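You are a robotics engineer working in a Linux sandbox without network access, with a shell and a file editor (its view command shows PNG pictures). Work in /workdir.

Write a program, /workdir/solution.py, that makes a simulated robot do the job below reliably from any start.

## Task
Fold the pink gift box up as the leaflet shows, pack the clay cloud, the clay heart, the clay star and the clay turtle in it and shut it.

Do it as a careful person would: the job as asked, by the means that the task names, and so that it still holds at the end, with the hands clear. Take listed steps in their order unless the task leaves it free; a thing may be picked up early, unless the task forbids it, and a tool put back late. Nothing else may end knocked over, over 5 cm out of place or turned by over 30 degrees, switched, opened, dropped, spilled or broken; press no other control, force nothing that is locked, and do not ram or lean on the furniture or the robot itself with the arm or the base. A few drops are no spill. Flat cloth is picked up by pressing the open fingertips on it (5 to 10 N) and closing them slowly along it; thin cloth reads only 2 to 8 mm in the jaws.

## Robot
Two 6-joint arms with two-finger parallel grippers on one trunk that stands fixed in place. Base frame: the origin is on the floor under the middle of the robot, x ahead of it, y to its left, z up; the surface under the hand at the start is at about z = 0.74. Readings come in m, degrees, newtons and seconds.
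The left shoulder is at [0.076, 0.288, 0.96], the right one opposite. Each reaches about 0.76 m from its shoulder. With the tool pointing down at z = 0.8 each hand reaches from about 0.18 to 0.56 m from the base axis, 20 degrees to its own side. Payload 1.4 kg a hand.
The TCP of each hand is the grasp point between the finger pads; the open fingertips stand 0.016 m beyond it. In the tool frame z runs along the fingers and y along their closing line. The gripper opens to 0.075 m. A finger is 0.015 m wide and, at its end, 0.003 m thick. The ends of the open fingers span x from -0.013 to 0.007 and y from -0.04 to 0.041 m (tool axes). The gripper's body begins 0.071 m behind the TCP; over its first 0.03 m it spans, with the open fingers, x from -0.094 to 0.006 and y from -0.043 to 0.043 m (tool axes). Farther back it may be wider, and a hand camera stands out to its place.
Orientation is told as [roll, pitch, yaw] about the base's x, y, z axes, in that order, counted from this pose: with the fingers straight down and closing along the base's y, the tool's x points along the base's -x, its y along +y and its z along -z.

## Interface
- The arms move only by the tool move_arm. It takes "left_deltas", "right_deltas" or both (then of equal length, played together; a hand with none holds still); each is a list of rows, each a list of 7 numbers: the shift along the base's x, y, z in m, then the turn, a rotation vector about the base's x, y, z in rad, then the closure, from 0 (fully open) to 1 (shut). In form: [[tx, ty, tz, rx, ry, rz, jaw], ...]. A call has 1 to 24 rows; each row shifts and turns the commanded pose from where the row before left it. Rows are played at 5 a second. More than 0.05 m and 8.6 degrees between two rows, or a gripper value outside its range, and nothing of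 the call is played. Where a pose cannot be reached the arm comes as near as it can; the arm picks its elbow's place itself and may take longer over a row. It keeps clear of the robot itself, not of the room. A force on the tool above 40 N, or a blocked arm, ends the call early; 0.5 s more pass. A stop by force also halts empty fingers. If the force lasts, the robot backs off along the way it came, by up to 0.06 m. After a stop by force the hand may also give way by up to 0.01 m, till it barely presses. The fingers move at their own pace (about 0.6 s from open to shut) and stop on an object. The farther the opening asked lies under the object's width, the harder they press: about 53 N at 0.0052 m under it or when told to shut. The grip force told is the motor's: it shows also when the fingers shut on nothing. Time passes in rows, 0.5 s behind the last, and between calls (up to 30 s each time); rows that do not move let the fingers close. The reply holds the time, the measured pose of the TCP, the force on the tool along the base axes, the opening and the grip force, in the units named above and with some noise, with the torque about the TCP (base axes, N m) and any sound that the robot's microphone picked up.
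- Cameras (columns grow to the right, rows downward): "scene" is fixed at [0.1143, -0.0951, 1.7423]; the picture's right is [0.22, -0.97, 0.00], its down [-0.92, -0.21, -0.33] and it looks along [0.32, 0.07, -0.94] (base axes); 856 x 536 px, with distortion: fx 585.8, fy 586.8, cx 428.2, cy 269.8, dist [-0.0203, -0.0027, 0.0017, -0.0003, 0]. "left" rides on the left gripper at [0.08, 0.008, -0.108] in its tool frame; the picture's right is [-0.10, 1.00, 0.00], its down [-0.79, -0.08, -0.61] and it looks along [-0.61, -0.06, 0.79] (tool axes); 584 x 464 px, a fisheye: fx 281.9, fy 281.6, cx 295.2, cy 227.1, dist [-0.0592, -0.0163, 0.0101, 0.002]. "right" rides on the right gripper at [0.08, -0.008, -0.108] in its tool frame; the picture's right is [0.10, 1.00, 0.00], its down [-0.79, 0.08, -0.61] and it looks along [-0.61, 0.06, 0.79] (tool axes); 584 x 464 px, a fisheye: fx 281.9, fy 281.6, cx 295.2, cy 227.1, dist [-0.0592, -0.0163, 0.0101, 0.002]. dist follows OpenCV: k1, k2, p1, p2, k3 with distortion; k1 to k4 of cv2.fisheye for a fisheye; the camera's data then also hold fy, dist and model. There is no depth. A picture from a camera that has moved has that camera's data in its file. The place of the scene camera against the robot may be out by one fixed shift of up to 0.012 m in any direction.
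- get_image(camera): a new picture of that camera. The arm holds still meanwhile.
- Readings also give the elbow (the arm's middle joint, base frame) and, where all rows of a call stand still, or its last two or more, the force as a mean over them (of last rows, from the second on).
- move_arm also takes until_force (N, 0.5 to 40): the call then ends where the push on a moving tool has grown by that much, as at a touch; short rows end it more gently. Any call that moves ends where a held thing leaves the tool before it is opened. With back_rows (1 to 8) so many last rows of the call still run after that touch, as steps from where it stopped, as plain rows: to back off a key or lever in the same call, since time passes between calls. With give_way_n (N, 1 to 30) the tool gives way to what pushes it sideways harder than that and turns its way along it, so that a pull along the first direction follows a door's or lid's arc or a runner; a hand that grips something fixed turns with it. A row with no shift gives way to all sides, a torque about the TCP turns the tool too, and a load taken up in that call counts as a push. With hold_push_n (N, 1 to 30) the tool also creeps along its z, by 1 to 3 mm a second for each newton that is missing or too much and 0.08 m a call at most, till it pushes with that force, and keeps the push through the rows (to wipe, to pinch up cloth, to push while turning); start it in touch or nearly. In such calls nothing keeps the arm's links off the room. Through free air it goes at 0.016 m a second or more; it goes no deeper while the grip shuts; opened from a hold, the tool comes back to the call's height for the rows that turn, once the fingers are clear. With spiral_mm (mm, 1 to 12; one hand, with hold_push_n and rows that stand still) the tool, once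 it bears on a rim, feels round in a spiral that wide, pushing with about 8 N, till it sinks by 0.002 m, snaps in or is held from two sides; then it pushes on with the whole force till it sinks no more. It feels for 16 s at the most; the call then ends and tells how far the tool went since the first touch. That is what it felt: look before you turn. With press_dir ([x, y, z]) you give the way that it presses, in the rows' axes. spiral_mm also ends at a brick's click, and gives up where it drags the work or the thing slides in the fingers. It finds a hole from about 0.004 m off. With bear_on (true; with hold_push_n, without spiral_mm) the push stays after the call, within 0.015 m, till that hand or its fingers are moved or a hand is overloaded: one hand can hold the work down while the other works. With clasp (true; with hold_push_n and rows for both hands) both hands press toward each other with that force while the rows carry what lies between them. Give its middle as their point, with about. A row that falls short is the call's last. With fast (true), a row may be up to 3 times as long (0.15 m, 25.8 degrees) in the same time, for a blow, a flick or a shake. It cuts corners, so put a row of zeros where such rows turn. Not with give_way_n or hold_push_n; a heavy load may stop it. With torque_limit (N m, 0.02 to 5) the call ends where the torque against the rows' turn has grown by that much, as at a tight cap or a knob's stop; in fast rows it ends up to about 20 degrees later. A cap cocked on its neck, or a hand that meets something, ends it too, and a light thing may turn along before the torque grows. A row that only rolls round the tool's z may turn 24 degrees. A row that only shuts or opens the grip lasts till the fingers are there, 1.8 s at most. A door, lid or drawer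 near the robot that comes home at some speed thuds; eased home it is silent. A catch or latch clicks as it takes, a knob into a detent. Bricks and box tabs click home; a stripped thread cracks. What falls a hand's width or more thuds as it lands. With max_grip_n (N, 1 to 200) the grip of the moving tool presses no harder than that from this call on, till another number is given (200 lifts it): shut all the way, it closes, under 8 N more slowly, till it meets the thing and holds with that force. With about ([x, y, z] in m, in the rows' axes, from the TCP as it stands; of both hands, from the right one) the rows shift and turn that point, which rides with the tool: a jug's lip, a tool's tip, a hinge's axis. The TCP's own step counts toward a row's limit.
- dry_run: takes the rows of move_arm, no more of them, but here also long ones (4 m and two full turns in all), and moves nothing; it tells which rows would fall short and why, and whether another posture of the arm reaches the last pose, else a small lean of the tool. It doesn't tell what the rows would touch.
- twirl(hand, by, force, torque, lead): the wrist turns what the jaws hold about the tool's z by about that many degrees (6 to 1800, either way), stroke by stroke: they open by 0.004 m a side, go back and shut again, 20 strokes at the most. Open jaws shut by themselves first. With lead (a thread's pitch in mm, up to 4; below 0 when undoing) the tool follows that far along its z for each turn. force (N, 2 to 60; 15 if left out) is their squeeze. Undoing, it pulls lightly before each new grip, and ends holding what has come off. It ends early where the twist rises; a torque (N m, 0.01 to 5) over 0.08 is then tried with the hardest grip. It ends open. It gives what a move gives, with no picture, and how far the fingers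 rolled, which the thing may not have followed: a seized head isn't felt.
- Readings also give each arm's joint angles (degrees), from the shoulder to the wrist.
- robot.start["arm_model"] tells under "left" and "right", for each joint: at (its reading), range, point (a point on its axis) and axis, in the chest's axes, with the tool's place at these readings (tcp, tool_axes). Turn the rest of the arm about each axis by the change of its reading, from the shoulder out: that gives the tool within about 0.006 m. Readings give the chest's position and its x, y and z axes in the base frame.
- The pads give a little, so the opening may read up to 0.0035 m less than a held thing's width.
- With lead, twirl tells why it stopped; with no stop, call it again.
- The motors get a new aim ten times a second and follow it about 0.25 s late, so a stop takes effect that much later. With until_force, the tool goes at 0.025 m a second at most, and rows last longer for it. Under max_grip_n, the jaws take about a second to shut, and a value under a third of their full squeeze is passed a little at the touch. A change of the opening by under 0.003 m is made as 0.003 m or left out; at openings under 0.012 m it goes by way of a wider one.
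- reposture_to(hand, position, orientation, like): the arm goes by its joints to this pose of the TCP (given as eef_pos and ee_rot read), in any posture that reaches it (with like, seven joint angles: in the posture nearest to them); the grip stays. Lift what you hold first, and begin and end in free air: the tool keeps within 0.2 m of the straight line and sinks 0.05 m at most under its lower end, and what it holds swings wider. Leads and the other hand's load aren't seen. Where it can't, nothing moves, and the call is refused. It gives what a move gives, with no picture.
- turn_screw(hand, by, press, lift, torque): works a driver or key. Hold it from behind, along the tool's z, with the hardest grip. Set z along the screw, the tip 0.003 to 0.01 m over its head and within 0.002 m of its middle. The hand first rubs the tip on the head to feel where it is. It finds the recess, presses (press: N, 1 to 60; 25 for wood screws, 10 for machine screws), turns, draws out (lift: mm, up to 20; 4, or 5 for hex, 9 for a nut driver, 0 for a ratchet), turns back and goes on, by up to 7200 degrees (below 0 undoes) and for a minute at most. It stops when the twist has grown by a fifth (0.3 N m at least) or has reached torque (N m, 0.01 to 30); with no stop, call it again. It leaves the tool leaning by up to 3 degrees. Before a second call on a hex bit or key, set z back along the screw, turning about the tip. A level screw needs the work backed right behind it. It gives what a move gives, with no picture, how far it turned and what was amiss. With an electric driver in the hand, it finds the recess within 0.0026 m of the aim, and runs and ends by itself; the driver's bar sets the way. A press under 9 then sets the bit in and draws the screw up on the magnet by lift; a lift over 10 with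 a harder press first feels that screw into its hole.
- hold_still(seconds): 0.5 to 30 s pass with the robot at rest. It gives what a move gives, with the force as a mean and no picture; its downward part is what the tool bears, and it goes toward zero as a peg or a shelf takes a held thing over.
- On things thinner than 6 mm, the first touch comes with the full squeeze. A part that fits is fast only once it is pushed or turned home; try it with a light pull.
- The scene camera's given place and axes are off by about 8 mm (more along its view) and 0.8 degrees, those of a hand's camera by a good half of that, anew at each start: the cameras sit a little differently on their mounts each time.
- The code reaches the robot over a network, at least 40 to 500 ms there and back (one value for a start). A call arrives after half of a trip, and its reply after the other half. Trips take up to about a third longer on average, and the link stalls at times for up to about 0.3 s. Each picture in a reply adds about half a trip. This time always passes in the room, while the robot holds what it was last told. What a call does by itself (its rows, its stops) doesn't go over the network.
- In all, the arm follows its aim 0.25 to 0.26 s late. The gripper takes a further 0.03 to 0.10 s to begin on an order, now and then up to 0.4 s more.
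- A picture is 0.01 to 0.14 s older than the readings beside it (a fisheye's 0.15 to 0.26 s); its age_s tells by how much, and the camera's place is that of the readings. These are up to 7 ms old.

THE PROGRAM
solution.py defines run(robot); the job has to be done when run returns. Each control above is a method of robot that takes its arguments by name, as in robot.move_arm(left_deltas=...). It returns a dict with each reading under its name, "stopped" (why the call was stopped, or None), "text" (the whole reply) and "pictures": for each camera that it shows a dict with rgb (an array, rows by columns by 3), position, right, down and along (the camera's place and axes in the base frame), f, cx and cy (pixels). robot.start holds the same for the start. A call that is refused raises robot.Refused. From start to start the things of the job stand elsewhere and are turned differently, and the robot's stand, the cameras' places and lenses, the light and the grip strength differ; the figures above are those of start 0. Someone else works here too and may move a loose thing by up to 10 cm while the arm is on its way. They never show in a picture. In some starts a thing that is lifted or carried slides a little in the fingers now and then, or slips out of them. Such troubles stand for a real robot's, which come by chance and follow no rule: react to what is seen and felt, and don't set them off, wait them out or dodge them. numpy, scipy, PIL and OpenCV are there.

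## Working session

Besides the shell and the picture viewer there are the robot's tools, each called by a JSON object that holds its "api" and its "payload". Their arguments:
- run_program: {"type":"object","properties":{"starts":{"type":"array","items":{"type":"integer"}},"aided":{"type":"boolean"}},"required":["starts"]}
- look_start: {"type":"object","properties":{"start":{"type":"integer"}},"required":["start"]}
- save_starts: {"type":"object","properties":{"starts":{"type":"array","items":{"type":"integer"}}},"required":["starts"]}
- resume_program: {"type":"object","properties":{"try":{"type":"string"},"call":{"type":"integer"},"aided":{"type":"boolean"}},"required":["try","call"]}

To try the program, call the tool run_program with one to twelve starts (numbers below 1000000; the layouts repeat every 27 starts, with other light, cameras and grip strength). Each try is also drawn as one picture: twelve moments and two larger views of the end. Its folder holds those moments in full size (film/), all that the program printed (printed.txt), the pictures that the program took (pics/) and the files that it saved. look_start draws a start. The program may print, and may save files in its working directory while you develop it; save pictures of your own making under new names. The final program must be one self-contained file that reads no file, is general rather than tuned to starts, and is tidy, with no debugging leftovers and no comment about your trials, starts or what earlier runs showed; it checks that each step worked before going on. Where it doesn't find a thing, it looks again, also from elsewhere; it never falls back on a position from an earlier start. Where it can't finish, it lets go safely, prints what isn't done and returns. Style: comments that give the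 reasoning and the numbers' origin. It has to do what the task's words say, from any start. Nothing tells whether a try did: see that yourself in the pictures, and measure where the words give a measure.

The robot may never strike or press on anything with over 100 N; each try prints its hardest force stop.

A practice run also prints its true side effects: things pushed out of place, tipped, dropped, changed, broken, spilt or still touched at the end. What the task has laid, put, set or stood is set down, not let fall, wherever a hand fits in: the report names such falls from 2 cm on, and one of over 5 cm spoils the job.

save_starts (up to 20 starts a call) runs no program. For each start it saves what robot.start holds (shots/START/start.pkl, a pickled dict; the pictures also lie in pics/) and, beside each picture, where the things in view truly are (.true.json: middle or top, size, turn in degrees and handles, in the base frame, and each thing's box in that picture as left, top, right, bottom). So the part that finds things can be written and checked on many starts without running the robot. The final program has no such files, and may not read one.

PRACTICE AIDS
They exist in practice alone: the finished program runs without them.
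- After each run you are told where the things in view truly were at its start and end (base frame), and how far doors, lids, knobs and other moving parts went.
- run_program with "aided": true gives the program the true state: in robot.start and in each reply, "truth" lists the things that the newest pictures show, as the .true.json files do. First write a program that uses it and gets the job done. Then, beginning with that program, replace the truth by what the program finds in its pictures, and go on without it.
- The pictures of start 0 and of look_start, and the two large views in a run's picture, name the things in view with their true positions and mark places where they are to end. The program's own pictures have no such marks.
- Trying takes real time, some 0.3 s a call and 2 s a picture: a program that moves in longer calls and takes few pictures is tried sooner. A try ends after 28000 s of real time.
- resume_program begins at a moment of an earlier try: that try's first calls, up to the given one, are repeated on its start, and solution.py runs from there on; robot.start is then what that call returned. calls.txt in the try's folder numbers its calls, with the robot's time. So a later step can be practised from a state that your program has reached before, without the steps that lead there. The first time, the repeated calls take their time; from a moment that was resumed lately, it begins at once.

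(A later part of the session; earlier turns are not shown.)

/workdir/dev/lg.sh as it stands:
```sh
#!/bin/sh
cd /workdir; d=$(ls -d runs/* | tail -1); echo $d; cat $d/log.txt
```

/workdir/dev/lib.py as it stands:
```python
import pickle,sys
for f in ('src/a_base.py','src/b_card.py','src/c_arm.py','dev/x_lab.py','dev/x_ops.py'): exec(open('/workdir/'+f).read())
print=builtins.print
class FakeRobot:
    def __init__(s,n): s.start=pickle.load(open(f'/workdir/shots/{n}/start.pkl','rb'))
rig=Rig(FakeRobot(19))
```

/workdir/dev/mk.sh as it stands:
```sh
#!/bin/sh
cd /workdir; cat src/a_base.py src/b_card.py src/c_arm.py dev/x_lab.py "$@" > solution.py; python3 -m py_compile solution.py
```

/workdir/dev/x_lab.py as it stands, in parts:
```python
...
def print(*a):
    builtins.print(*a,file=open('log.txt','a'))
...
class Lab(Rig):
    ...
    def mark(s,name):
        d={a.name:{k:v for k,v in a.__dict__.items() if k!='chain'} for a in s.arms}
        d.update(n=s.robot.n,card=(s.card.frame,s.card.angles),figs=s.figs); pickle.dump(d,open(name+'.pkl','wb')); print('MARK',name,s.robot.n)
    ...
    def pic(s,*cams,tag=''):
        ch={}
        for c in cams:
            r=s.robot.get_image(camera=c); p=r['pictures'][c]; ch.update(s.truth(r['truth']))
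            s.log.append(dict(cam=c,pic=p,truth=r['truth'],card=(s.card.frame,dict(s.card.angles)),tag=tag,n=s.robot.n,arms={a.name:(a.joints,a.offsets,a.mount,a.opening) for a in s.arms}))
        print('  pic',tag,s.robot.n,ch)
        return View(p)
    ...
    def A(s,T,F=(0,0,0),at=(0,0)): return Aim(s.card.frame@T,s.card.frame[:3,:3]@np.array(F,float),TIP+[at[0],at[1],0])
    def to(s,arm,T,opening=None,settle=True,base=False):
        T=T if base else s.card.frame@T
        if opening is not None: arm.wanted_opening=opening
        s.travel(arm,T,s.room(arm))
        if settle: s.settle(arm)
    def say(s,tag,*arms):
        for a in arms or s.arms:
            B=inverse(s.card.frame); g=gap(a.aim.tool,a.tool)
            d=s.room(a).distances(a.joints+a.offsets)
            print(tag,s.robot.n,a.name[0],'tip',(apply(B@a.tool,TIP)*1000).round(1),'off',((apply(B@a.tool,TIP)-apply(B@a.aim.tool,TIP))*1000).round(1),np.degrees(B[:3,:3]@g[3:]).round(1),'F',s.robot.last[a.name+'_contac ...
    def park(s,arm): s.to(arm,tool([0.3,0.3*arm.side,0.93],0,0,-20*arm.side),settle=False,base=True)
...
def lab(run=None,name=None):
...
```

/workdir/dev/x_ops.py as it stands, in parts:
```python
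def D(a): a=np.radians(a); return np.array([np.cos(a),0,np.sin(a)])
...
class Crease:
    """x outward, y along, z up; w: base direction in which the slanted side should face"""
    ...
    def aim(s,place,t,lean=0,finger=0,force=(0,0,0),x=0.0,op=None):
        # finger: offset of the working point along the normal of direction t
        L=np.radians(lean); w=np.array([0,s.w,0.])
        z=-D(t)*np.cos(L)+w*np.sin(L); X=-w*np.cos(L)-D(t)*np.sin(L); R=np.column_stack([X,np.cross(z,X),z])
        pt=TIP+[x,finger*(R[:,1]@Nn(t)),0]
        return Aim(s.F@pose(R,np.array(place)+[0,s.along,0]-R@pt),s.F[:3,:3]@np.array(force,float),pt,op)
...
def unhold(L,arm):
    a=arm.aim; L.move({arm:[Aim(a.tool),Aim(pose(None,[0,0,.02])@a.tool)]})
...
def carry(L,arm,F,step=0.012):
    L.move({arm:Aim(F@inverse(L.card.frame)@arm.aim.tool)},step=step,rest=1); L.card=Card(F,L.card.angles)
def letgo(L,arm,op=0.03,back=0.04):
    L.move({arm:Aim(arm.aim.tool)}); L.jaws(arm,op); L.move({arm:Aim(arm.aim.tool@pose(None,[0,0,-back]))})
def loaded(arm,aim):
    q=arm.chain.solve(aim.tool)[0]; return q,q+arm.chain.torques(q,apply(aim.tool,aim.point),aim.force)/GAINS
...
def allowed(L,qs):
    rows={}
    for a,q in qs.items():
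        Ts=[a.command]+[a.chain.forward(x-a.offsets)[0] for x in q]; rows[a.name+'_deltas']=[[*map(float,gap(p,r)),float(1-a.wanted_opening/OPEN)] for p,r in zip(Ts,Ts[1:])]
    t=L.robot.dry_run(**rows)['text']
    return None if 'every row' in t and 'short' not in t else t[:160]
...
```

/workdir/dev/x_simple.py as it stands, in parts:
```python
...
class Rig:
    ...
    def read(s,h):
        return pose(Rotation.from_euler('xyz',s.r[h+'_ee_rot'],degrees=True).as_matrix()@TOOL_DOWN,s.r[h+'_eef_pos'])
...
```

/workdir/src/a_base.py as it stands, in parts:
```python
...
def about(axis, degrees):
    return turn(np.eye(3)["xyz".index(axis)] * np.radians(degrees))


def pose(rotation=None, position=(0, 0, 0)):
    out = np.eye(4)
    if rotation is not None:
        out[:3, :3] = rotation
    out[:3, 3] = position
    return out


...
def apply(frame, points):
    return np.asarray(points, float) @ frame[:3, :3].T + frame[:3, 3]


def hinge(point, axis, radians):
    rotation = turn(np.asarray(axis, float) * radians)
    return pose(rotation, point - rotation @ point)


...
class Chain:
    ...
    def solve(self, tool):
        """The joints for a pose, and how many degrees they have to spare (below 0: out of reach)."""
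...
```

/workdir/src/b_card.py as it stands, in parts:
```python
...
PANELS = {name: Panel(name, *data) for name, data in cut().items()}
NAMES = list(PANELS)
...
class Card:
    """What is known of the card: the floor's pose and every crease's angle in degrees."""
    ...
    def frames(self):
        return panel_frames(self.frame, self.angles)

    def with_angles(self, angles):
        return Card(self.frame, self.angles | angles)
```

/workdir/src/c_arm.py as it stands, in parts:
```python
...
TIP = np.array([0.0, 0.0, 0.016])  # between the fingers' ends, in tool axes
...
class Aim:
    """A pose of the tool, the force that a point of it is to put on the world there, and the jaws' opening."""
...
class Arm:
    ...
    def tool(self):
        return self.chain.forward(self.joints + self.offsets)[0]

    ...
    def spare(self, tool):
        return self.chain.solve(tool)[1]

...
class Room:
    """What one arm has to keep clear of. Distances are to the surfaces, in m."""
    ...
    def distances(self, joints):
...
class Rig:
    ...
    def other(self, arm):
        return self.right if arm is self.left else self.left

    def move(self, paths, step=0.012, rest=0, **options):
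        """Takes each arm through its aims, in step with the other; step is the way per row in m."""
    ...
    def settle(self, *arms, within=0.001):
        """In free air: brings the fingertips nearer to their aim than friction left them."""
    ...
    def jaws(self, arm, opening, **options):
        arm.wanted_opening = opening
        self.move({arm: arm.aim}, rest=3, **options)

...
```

```bash
cd /workdir; dev/lg.sh | cut -c1-260 | sed "s/'box': (\[0.454, 0.002, 0.741\], -2.0, 0),*//"
```

```text
runs/030_start19
unload 349 r tip [-73.8 -22.9  32. ] off [4.2 1.3 3.1] [-0.6 -2.3  0.7] F [-3.5, -1.5, -0.3] op 14.4 spare 53 {'card': -3}
27.6
  pic  350 {'box': ([0.458, 0.002, 0.743], -2.0, 1), 'rim': 79.5, 'inner': 88.2, 'back': 0.7}
hard 351 r tip [-74.7 -22.   32.5] off [4.3 1.3 3.6] [-0.5 -2.3  0.7] F [-2.8, 0.0, 1.7] op 13.2 spare 53 {'card': -3}
58.0
  pic  352 {'box': ([0.458, 0.002, 0.743], -2.0, 1), 'rim': 75.0, 'right front ear': 90.2, 'inner': 95.2, 'front': 89.5}
up 353 r tip [-77.1 -23.6  34.7] off [ 1.9 -0.4  5.8] [-0.2 -1.1  0.3] F [-1.5, -0.4, -2.9] op 9.4 spare 53 {'card': -3}
58.1
  pic  354 {'box': ([0.456, 0.0, 0.744], -2.0, 1), 'rim': 69.9, 'inner': 108.1}
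open 355 r tip [-79.  -23.9  28.9] off [-3.4 -2.8 -0.1] [-0.8  0.2  0.3] F [-2.7, -2.2, 1.7] op 20.4 spare 53 {'card': 4}
0.1
  pic  356 {'box': ([0.456, 0.0, 0.742], -2.0, 0), 'back': -0.1}
deep 357 r tip [-77.7 -22.8   9.6] off [-3.1 -1.6 -1.4] [-0.8  0.2  0.3] F [0.1, 0.2, 0.7] op 20.4 spare 56 {'card': 4}
0.0
  pic  358 {'box': ([0.456, 0.0, 0.742], -2.0, 0)}
deep shut 359 r tip [-78.4 -21.7   9.6] off [-1.3 -0.6 -1.3] [-0.5 -0.1  0.4] F [2.5, 2.3, 1.7] op 8.4 spare 56 {'card': -5}
57.9
  pic  360 {'box': ([0.456, 0.0, 0.742], -2.0, 0), 'inner': 107.6, 'rim': 72.7}
MARK squeezed 360
open 361 r tip [-78.9 -21.6   9.6] off [-1.8 -0.4 -1.3] [-0.6 -0.   0.3] F [2.6, 1.5, -0.7] op 30.5 spare 56 {'card': 5}
0.0
  pic  362 {'box': ([0.455, 0.0, 0.741], -2.0, 0), 'inner': 106.3}
  pic  366 {'box': ([0.455, 0.0, 0.741], -2.0, 0)}
MARK front 366
```

```bash
cd /workdir
cat > dev/e10.py <<'E'
@lab('030_start19','front')
def run(L):
    R,Lf=L.right,L.left
    unhold(L,Lf); L.park(Lf)
    L.to(R,tool([-.076,0,.07],0,0),opening=0)
    L.move({R:L.A(tool([-.076,0,.056]))})
    for N in (4,8,14,22,30):
        L.move({R:L.A(tool([-.076,0,.055]),(0,0,-N))},rest=2); L.say('press %d'%N,R); L.pic('right')
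    print(L.robot.last['text'])
    unhold(L,R); L.to(R,tool([0,0,.1],0,0),opening=.075); L.pic('right'); L.to(R,tool([-.06,0,.1],90,10)); L.pic('right'); L.mark('front')
E
dev/mk.sh dev/x_ops.py dev/e10.py
```

```text
(no output)
```

{"api": "resume_program", "payload": {"try": "030_start19", "call": 366, "aided": true}}

```text
start 19: the program ran to its end; ended at 680 s after 21 calls; force stops 0; side effects: none; picture: runs/031_start19/film.png
truly, at the start (base frame, m): pink gift box middle [0.35, 0.018, 0.741], turned -93.0 degrees; clay cloud middle [0.424, 0.207, 0.749], turned -146.0 degrees; pink gift box inside top [0.352, 0.018, 0.743], turned -93.0 degrees; clay heart middle [0.338, 0.32, 0.749], turned 172.0 degrees; clay star middle [0.479, -0.173, 0.749], turned -18.0 degrees; clay turtle middle [0.369, -0.171, 0.749], turned 141.0 degrees; pink gift box left side middle [0.356, 0.12, 0.741], turned to -0.0 degrees (shut 90.0, open 0.0); pink gift box left back ear middle [0.462, 0.114, 0.741], turned to 0.0 degrees (shut 90.0, open 0.0); pink gift box left front ear middle [0.249, 0.126, 0.741], turned to -0.0 degrees (shut 90.0, open 0.0); pink gift box back wall middle [0.457, 0.012, 0.741], turned to -0.0 degrees (shut 90.0, open 0.0); pink gift box front wall middle [0.243, 0.025, 0.741], turned to -0.0 degrees (shut 90.0, open 0.0); pink gift box wall top middle [0.214, 0.026, 0.741], turned to -0.0 degrees (shut 90.0, open 0.0); pink gift box left lid wing middle [0.567, 0.097, 0.741], turned to 0.0 degrees (shut 90.0, open 0.0); pink gift box inner wall middle [0.185, 0.028, 0.741], turned to 0.0 degrees (shut 90.0, open 0.0); pink gift box right side middle [0.344, -0.084, 0.741], turned to -0.0 degrees (shut 90.0,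 open 0.0); pink gift box lid middle [0.559, 0.006, 0.741], turned to 0.0 degrees (shut 90.0, open 0.0)
truly, at the end (base frame, m): pink gift box middle [0.455, 0.0, 0.742], turned -92.0 degrees; clay cloud middle [0.424, 0.207, 0.749], turned -146.0 degrees; pink gift box inside top [0.457, 0.0, 0.743], turned -92.0 degrees; clay heart middle [0.338, 0.32, 0.749], turned 172.0 degrees; clay star middle [0.479, -0.173, 0.749], turned -18.0 degrees; clay turtle middle [0.369, -0.171, 0.749], turned 141.0 degrees; pink gift box wall top middle [0.377, 0.003, 0.793], turned to 89.2 degrees (shut 90.0, open 0.0); pink gift box front wall middle [0.373, 0.003, 0.767], turned to 89.4 degrees (shut 90.0, open 0.0); pink gift box right side middle [0.453, -0.076, 0.767], turned to 89.2 degrees (shut 90.0, open 0.0); pink gift box left side middle [0.458, 0.077, 0.767], turned to 89.2 degrees (shut 90.0, open 0.0); pink gift box right back ear middle [0.537, -0.051, 0.767], turned to 78.6 degrees (shut 90.0, open 0.0); pink gift box left back ear middle [0.543, 0.047, 0.767], turned to 73.9 degrees (shut 90.0, open 0.0); pink gift box back wall middle [0.562, -0.003, 0.742], turned to -0.0 degrees (shut 90.0, open 0.0); pink gift box lid middle [0.664, -0.006, 0.741], turned to 0.0 degrees (shut 90.0, open 0.0); pink gift box right lid wing middle [0.665, -0.098, 0.742], turned to 0.0 degrees (shut 90.0, open 0.0); pink gift box left lid wing middle [0.67, 0.085, 0.742], turned to 0.0 degrees (shut 90.0, open 0.0)
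truly, parts that move: pink gift box left side turns from 90 (shut) to 0 (open) degrees: -0 at the start, -0 to 89.2 on the way, 89.2 at the end; pink gift box left back ear turns from 90 (shut) to 0 (open) degrees: 0 at the start, 0 to 74.1 on the way, 73.9 at the end; pink gift box left front ear turns from 90 (shut) to 0 (open) degrees: -0 at the start, -0 to 90.1 on the way, 89.6 at the end; pink gift box back wall turns from 90 (shut) to 0 (open) degrees: -0 at the start, -0.1 to 1.3 on the way, -0 at the end; pink gift box front wall turns from 90 (shut) to 0 (open) degrees: -0 at the start, -0 to 90 on the way, 89.4 at the end; pink gift box wall top turns from 90 (shut) to 0 (open) degrees: -0 at the start, -0 to 89.2 on the way, 89.2 at the end; pink gift box left lid wing turns from 90 (shut) to 0 (open) degrees: 0 at the start, 0 to 0 on the way, 0 at the end; pink gift box inner wall turns from 90 (shut) to 0 (open) degrees: 0 at the start, 0 to 108.3 on the way, 90 at the end
```

```bash
cd /workdir; dev/lg.sh | cut -c1-260 | grep -v "^left\|^right\|^chest"
```

```text
runs/031_start19
press 4 374 r tip [-76.1  -1.1  57.8] off [-0.1 -1.1  2.8] [ 0.1 -0.4  0.1] F [-0.3, -0.3, 6.1] op 0.0 spare 28 {'card': 3}
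  pic  375 {'box': ([0.455, 0.0, 0.742], -2.0, 0), 'rim': 78.3, 'inner': 100.7}
   !! 376 {'heard': 'click, click'}
press 8 376 r tip [-75.6  -1.4  56.6] off [ 0.4 -1.4  1.6] [-0.  -0.4  0.1] F [-1.7, -0.2, 10.7] op 0.0 spare 28 {'card': 2}
  pic  377 {'box': ([0.455, 0.0, 0.742], -2.0, 0), 'rim': 80.6, 'inner': 98.5}
press 14 378 r tip [-75.9  -1.7  55.7] off [ 0.1 -1.7  0.7] [-0.1 -0.4  0.1] F [-3.0, -1.4, 15.3] op 0.0 spare 28 {'card': 1}
  pic  379 {'box': ([0.455, 0.0, 0.742], -2.0, 0)}
press 22 380 r tip [-75.6  -2.3  53.7] off [ 0.4 -2.3 -1.3] [-0.3 -0.3 -0. ] F [0.6, 0.1, 22.9] op 0.0 spare 28 {'card': -1}
  pic  381 {'box': ([0.455, 0.0, 0.742], -2.0, 0), 'rim': 88.4, 'inner': 90.8}
press 30 382 r tip [-78.2  -4.7  47.8] off [-2.2 -4.7 -7.2] [-1.1  0.4  0. ] F [-0.6, 0.1, 30.0] op 0.0 spare 28 {'card': -2}
  pic  383 {'box': ([0.455, 0.0, 0.742], -2.0, 0), 'rim': 89.2, 'inner': 90.0}
clock: 675.1
Traceback (most recent call last):
  File "solution.py", line 635, in g
    try: f(L)
         ~^^^
  File "solution.py", line 759, in run
    unhold(L,R); L.to(R,tool([0,0,.1],0,0),opening=.075); L.pic('right'); L.to(R,tool([-.06,0,.1],90,10)); L.pic('right'); L.mark('front')
                 ~~~~^^^^^^^^^^^^^^^^^^^^^^^^^^^^^^^^^^^
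  File "solution.py", line 611, in to
    s.travel(arm,T,s.room(arm))
    ~~~~~~~~^^^^^^^^^^^^^^^^^^^
  File "solution.py", line 516, in travel
    raise Trouble(f"the {arm.name} hand cannot reach that far")
<run_path>.Trouble: the right hand cannot reach that far

  pic fail 387 {'box': ([0.455, 0.0, 0.742], -2.0, 0)}
```

```bash
cd /workdir
cat > dev/t10.py <<'E'
exec(open('/workdir/dev/lib.py').read())
R,Lf=rig.right,rig.left
def tilt(F,phi): return F@hinge(PANELS['back'].crease,[0,1,0],np.radians(phi))
for X,Y in ((.36,0),(.40,0),(.40,-.06),(.36,.06)):
  for d in (0,-15,-30,-45):
    F=pose(about('z',d),[X,Y,.74]); row=[]
    for lean in (0,20,35,45):
        T=tool([-.078,-.02,.028],90,lean,at=(.006,0)); m=-1
        for phi in range(0,96,5):
            if R.spare(tilt(F,phi)@T)<4: break
            m=phi
        row.append(m)
    print(X,Y,d,row)
E
python3 dev/t10.py
```

```text
0.36 0 0 [20, 30, 40, 45]
0.36 0 -15 [25, 40, 50, 60]
0.36 0 -30 [30, 50, 65, 75]
0.36 0 -45 [45, 65, 80, 85]
0.4 0 0 [20, 30, 35, 40]
0.4 0 -15 [20, 35, 45, 55]
0.4 0 -30 [25, 45, 60, 75]
0.4 0 -45 [35, 60, 80, 85]
0.4 -0.06 0 [20, 30, 35, 35]
0.4 -0.06 -15 [25, 35, 45, 50]
0.4 -0.06 -30 [30, 45, 55, 65]
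0.4 -0.06 -45 [35, 55, 70, 80]
0.36 0.06 0 [15, 30, 40, 45]
0.36 0.06 -15 [20, 40, 55, 65]
0.36 0.06 -30 [25, 55, 70, 80]
0.36 0.06 -45 [40, 75, 80, 90]
```

```bash
cd /workdir; cat > dev/t10.py <<'E'
exec(open('/workdir/dev/lib.py').read())
R,Lf=rig.right,rig.left
for X,Y,d in ((.33,0,0),(.37,0,0),(.41,0,0),(.37,.05,0),(.37,-.05,0),(.35,0,-20),(.35,0,20)):
  F=pose(about('z',d),[X,Y,.74]); print(X,Y,d)
  for b in (16,30,50,70,90):
    card=Card(F,{'back':b}); row=[]
    C=Crease(card,'left wing',card.frames()['lid'][:3,0],.225)
    for arm in (Lf,R):
      for lean in (-30,-15,0,15,30,45):
        ok=[a for a in range(0,171,5) if arm.spare(C.aim(.02*D(a),a,lean).tool)>3]
        row.append('%3d-%3d'%(ok[0],ok[-1]) if ok else '   -   ')
      row.append('|')
    print('  ',b,' '.join(row))
E
python3 dev/t10.py
```

```text
0.33 0 0
   16    -       -      5- 90   5-115  10-130  30-155 |    -       -    120-170  95-170  80-170  65-160 |
   30    -     20- 95   5-115  10-125  25-140  50-145 |    -    120-170  95-170  80-170  70-165  55-145 |
   50  15-110   5-120   5-130  20-135  60-130    -    | 105-165  85-170  75-170  70-170  60-135  75- 95 |
   70   0-130   0-130   5-130  80-120    -       -    |  75-170  70-170  65-170  70-130    -       -    |
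   90   0-135   0-125 110-110    -       -       -    |  65-170  65-170  75-170    -       -       -    |
0.37 0 0
   16    -       -      5- 70   0-105   5-125  20-160 |    -       -    155-160 110-170  90-170  75-170 |
   30    -     40- 75   5-105   5-120  15-135  40-150 |    -       -    105-170  90-170  75-170  60-155 |
   50  25-100  10-115   5-125  15-130  50-135    -    |    -     95-170  80-170  70-170  60-145  60-105 |
   70   0-130   0-130   5-130  70-125    -       -    |  80-170  70-170  65-170  65-145    -       -    |
   90   0-140   0-130   5-115    -       -       -    |  65-170  65-170  75-170    -       -       -    |
0.41 0 0
   16    -       -       -      5- 90   0-115  10-140 |    -       -       -    125-170 100-170  85-170 |
   30    -       -     10- 90   0-110  10-130  30-150 |    -       -    125-160 100-170  80-170  65-165 |
   50  45- 80  20-105   5-120  10-130  40-135    -    |    -    105-160  85-170  75-170  60-160  60-120 |
   70   5-120   0-130   5-130  50-125    -       -    |  90-170  75-170  70-170  65-165    -       -    |
   90   0-140   0-135   5-120    -       -       -    |  65-170  65-170  70-170    -       -       -    |
0.37 0.05 0
   16    -       -     30- 85   0-115   5-135  20-165 |    -       -       -    120-170 100-170  90-170 |
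   30    -     40- 85  10-115   5-130  20-145  45-150 |    -       -    120-170 100-170  85-170  75-160 |
   50  25-110  15-125  10-135  15-140  55-140    -    |    -    105-170  90-170  80-170  70-155  65-120 |
   70   5-135   5-135  10-135  80-125    -       -    |  95-170  80-170  75-170  70-160    -       -    |
   90   0-145   0-135  10-120    -       -       -    |  75-170  70-170  75-170    -       -       -    |
0.37 -0.05 0
   16    -       -      5- 60   0- 90   5-110  15-135 |    -       -    130-170  95-170  80-170  60-165 |
   30    -     40- 55   0- 95   0-110  15-125  40-145 |    -       -     95-170  80-170  65-170  40-145 |
   50  25- 85   5-105   0-115  10-125  45-130    -    | 105-150  85-170  70-170  60-170  55-140  70- 90 |
   70   0-120   0-125   0-125  60-120    -       -    |  70-170  65-170  60-170  65-130    -       -    |
   90   0-130   0-125   0-110    -       -       -    |  55-170  60-170  70-170    -       -       -    |
0.35 0 -20
   16    -       -       -     25-100   5-135   5-165 |    -    130-170 110-170  95-170  85-165  75-155 |
   30    -       -     40-105  10-130  10-155  25-160 | 145-165 110-170  95-170  85-170  80-155  70-140 |
   50  60- 90  30-120  15-135  15-145  35-145    -    | 100-170  90-170  85-170  80-160  75-135  90- 95 |
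   70  20-135  15-145  15-145  40-140    -       -    |  85-170  80-170  80-170  80-130    -       -    |
   90   0-155   5-150  20-135    -       -       -    |  80-170  80-170  90-125    -       -       -    |
0.35 0 20
   16    -      5- 85   0-100  10-115  25-125  40-135 |    -       -       -    110-170  80-170  55-170 |
   30  10- 85   0-105   0-115  15-120  40-125  60-130 |    -       -    110-150  80-170  60-170  40-160 |
   50   0-110   0-115   0-120  35-120  65-120    -    |    -     85-155  70-170  55-170  45-150  60-100 |
   70   0-120   0-120   5-115  75-100    -       -    |  70-165  60-170  55-170  55-150    -       -    |
   90   0-115   0-105    -       -       -       -    |  45-170  50-170  60-170    -       -       -    |
```

```bash
cd /workdir; cat >> dev/x_ops.py <<'E'
def front_pose(arm,z=.028,lean=38,v=.03): return tool([-.078,v*arm.side,z],-90*arm.side,lean,at=(.006,0))
def grab_front(L,arm,**k):
    T=front_pose(arm,**k); L.to(arm,T@pose(None,[0,0,-.05]),opening=.03); L.move({arm:L.A(T)}); L.settle(arm); L.jaws(arm,0,max_grip_n=50); L.say('front',arm)
def wing_aim(L,arm,b,a,lean=0,r=.02,u=.235,lam=0,name=None,**k):
    card=L.card.with_angles({'back':b,'lid':lam}); C=Crease(card,name or arm.name+' wing',card.frames()['lid'][:3,0],u)
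    return C.aim(r*D(a),a,lean,x=.006 if lean>0 else -.009*(lean<0),**k)
def check(L,arm,aims,cards=None,ignore=()):
    out={}
    for i,a in enumerate(aims):
        r=Room(arm,L.other(arm),cards[i] if cards else L.card,ignore=ignore,opening=a.opening or 0); d=r.distances(arm.chain.solve(a.tool)[0]); d['spare']=arm.spare(a.tool)/1000
        for k,v in d.items(): out[k]=min(out.get(k,1000),round(v*1000))
    print('check',arm.name,out,allowed(L,{arm:[loaded(arm,a)[1] for a in aims][:24]}))
E
cat > dev/e11.py <<'E'
def fold_wing(L,arm,b0,b1,top):
    name=arm.name+' wing'; W=lambda b,a,**k: wing_aim(L,arm,b,a,**k); lam=L.card.angles['lid']
    a0=next(a for a in range(0,40,2) if arm.spare(W(b0,a).tool)>4)
    S=lambda r: Aim(pose(None,W(b0,0,r=r,lam=lam).tool[:3,3]-W(b0,0,r=r,lam=lam).tool[:3,2]*-.016-apply(W(b0,a0,r=r,lam=lam).tool,TIP))@W(b0,a0,r=r,lam=lam).tool)
    L.to(arm,S(.06).tool,opening=.04,base=True); L.move({arm:S(.02)}); L.pic(arm.name,tag='around')
    arm.wanted_opening=0; L.move({arm:W(b0,a0,lam=lam)},step=.003,rest=3,max_grip_n=30); L.say('pinch',arm)
    if b1>b0+10:
        up=[W(b,15) for b in np.linspace(b0,b1,12)]; check(L,arm,up,ignore=NAMES)
        for i in (0,4,8): L.move({arm:up[i:i+4]}); L.say('up',arm); L.pic(arm.name,'scene')
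        L.move({arm:[W(b,15) for b in np.linspace(b1,55,6)]}); b0=55
    while arm.spare(W(b0,top).tool)<3: top-=1
    arc=[W(b0,a) for a in np.linspace(15,top,16)]; check(L,arm,arc,ignore=NAMES)
    L.move({arm:arc},rest=1,step=.02); L.say('top %d'%top,arm); L.pic(arm.name,'scene')
    L.move({arm:[W(b0,a) for a in np.linspace(top,75,8)]},step=.02); L.jaws(arm,.03); L.move({arm:W(b0,75,r=.07)}); L.card.angles[name]=70; L.pic(arm.name,'scene',tag='rest')
@lab('030_start19','front')
def run(L):
    R,Lf=L.right,L.left
    unhold(L,Lf); L.park(Lf)
    L.to(R,tool([-.077,0,.07],0,0),opening=0)
    L.move({R:[L.A(tool([-.077,0,.056])),L.A(tool([-.077,0,.055]),(0,0,-20))]},rest=2); unhold(L,R); L.pic('right'); L.mark('clicked')
    grab_front(L,R); carry(L,R,pose(None,[.36,0,.74])); F=L.card.frame; T=front_pose(R)
    tilt=lambda p: Aim(F@hinge(PANELS['back'].crease,[0,1,0],np.radians(p))@T,(0,0,-1.5))
    top=max(p for p in range(60) if R.spare(tilt(p).tool)>3)
    L.move({R:[tilt(p) for p in np.linspace(0,top,8)]},rest=1); L.say('tilt %d'%top,R); L.pic('scene','right')
    L.move({R:[tilt(p) for p in np.linspace(top,0,8)]+[Aim(F@T,(0,0,-3))]},rest=1); L.pic('scene','right'); L.mark('tilted')
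    fold_wing(L,Lf,L.card.angles['back'],90,135); L.mark('lw')
    L.park(Lf); letgo(L,R,back=.05); L.park(R); grab_front(L,Lf); L.move({Lf:Aim(Lf.aim.tool,(0,0,-3))}); L.pic('scene','left')
    fold_wing(L,R,L.card.angles['back'],0,135); L.mark('rw')
E
dev/mk.sh dev/x_ops.py dev/e11.py; sed -i 's/^G\[.Rig.\].settle=/import types\nif len(sys.argv)>1 and "=" in sys.argv[-1]:\n    _p=G["Lab"].pic; AN=eval("dict(%s)"%sys.argv[-1])\n    def pic(s,*a,**k):\n        s.card.angles.update(AN); return _p(s,*a,**k)\n    G["Lab"].pic=pic\n&/' dev/dry.py; python3 dev/dry.py back=17 | cut -c1-200
```

```text
resume 030_start19 call 366
MARK clicked 372
MARK tilted 382
Traceback (most recent call last):
  File "solution.py", line 635, in g
    try: f(L)
         ~^^^
  File "solution.py", line 787, in run
    fold_wing(L,Lf,L.card.angles['back'],90,135); L.mark('lw')
    ~~~~~~~~~^^^^^^^^^^^^^^^^^^^^^^^^^^^^^^^^^^^
  File "solution.py", line 766, in fold_wing
    L.to(arm,S(.06).tool,opening=.04,base=True); L.move({arm:S(.02)}); L.pic(arm.name,tag='around')
    ~~~~^^^^^^^^^^^^^^^^^^^^^^^^^^^^^^^^^^^^^^^
  File "solution.py", line 611, in to
    s.travel(arm,T,s.room(arm))
    ~~~~~~~~^^^^^^^^^^^^^^^^^^^
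  File "solution.py", line 516, in travel
    raise Trouble(f"the {arm.name} hand cannot reach that far")
Trouble: the left hand cannot reach that far


time 28
```

```bash
cd /workdir && ls src dev runs | head -120
```

```text
dev:
calib.pkl
calib.py
calib2.py
dry.py
e1.py
e10.py
e11.py
e2.py
e3.py
e4.py
e5.py
e6.py
e7.py
e8.py
e9.py
lg.sh
lib.py
mk.sh
old_a_base.py
rect.py
sheet.py
stiff.py
t1.py
t10.py
t2.py
t3.py
t4.py
t5.py
t6.py
t7.py
t8.py
t9.py
x_lab.py
x_ops.py
x_simple.py

runs:
003_start2
004_start2
005_start0
005_start20
006_start2
007_start2
008_start2
009_start2
010_start2
011_start2
012_start2
013_start2
014_start2
015_start2
016_start2
017_start16
017_start19
018_start19
019_start19
020_start19
021_start19
022_start19
023_start19
024_start19
025_start19
026_start19
027_start19
028_start19
029_start19
030_start19
031_start19

src:
a_base.py
b_card.py
c_arm.py
```

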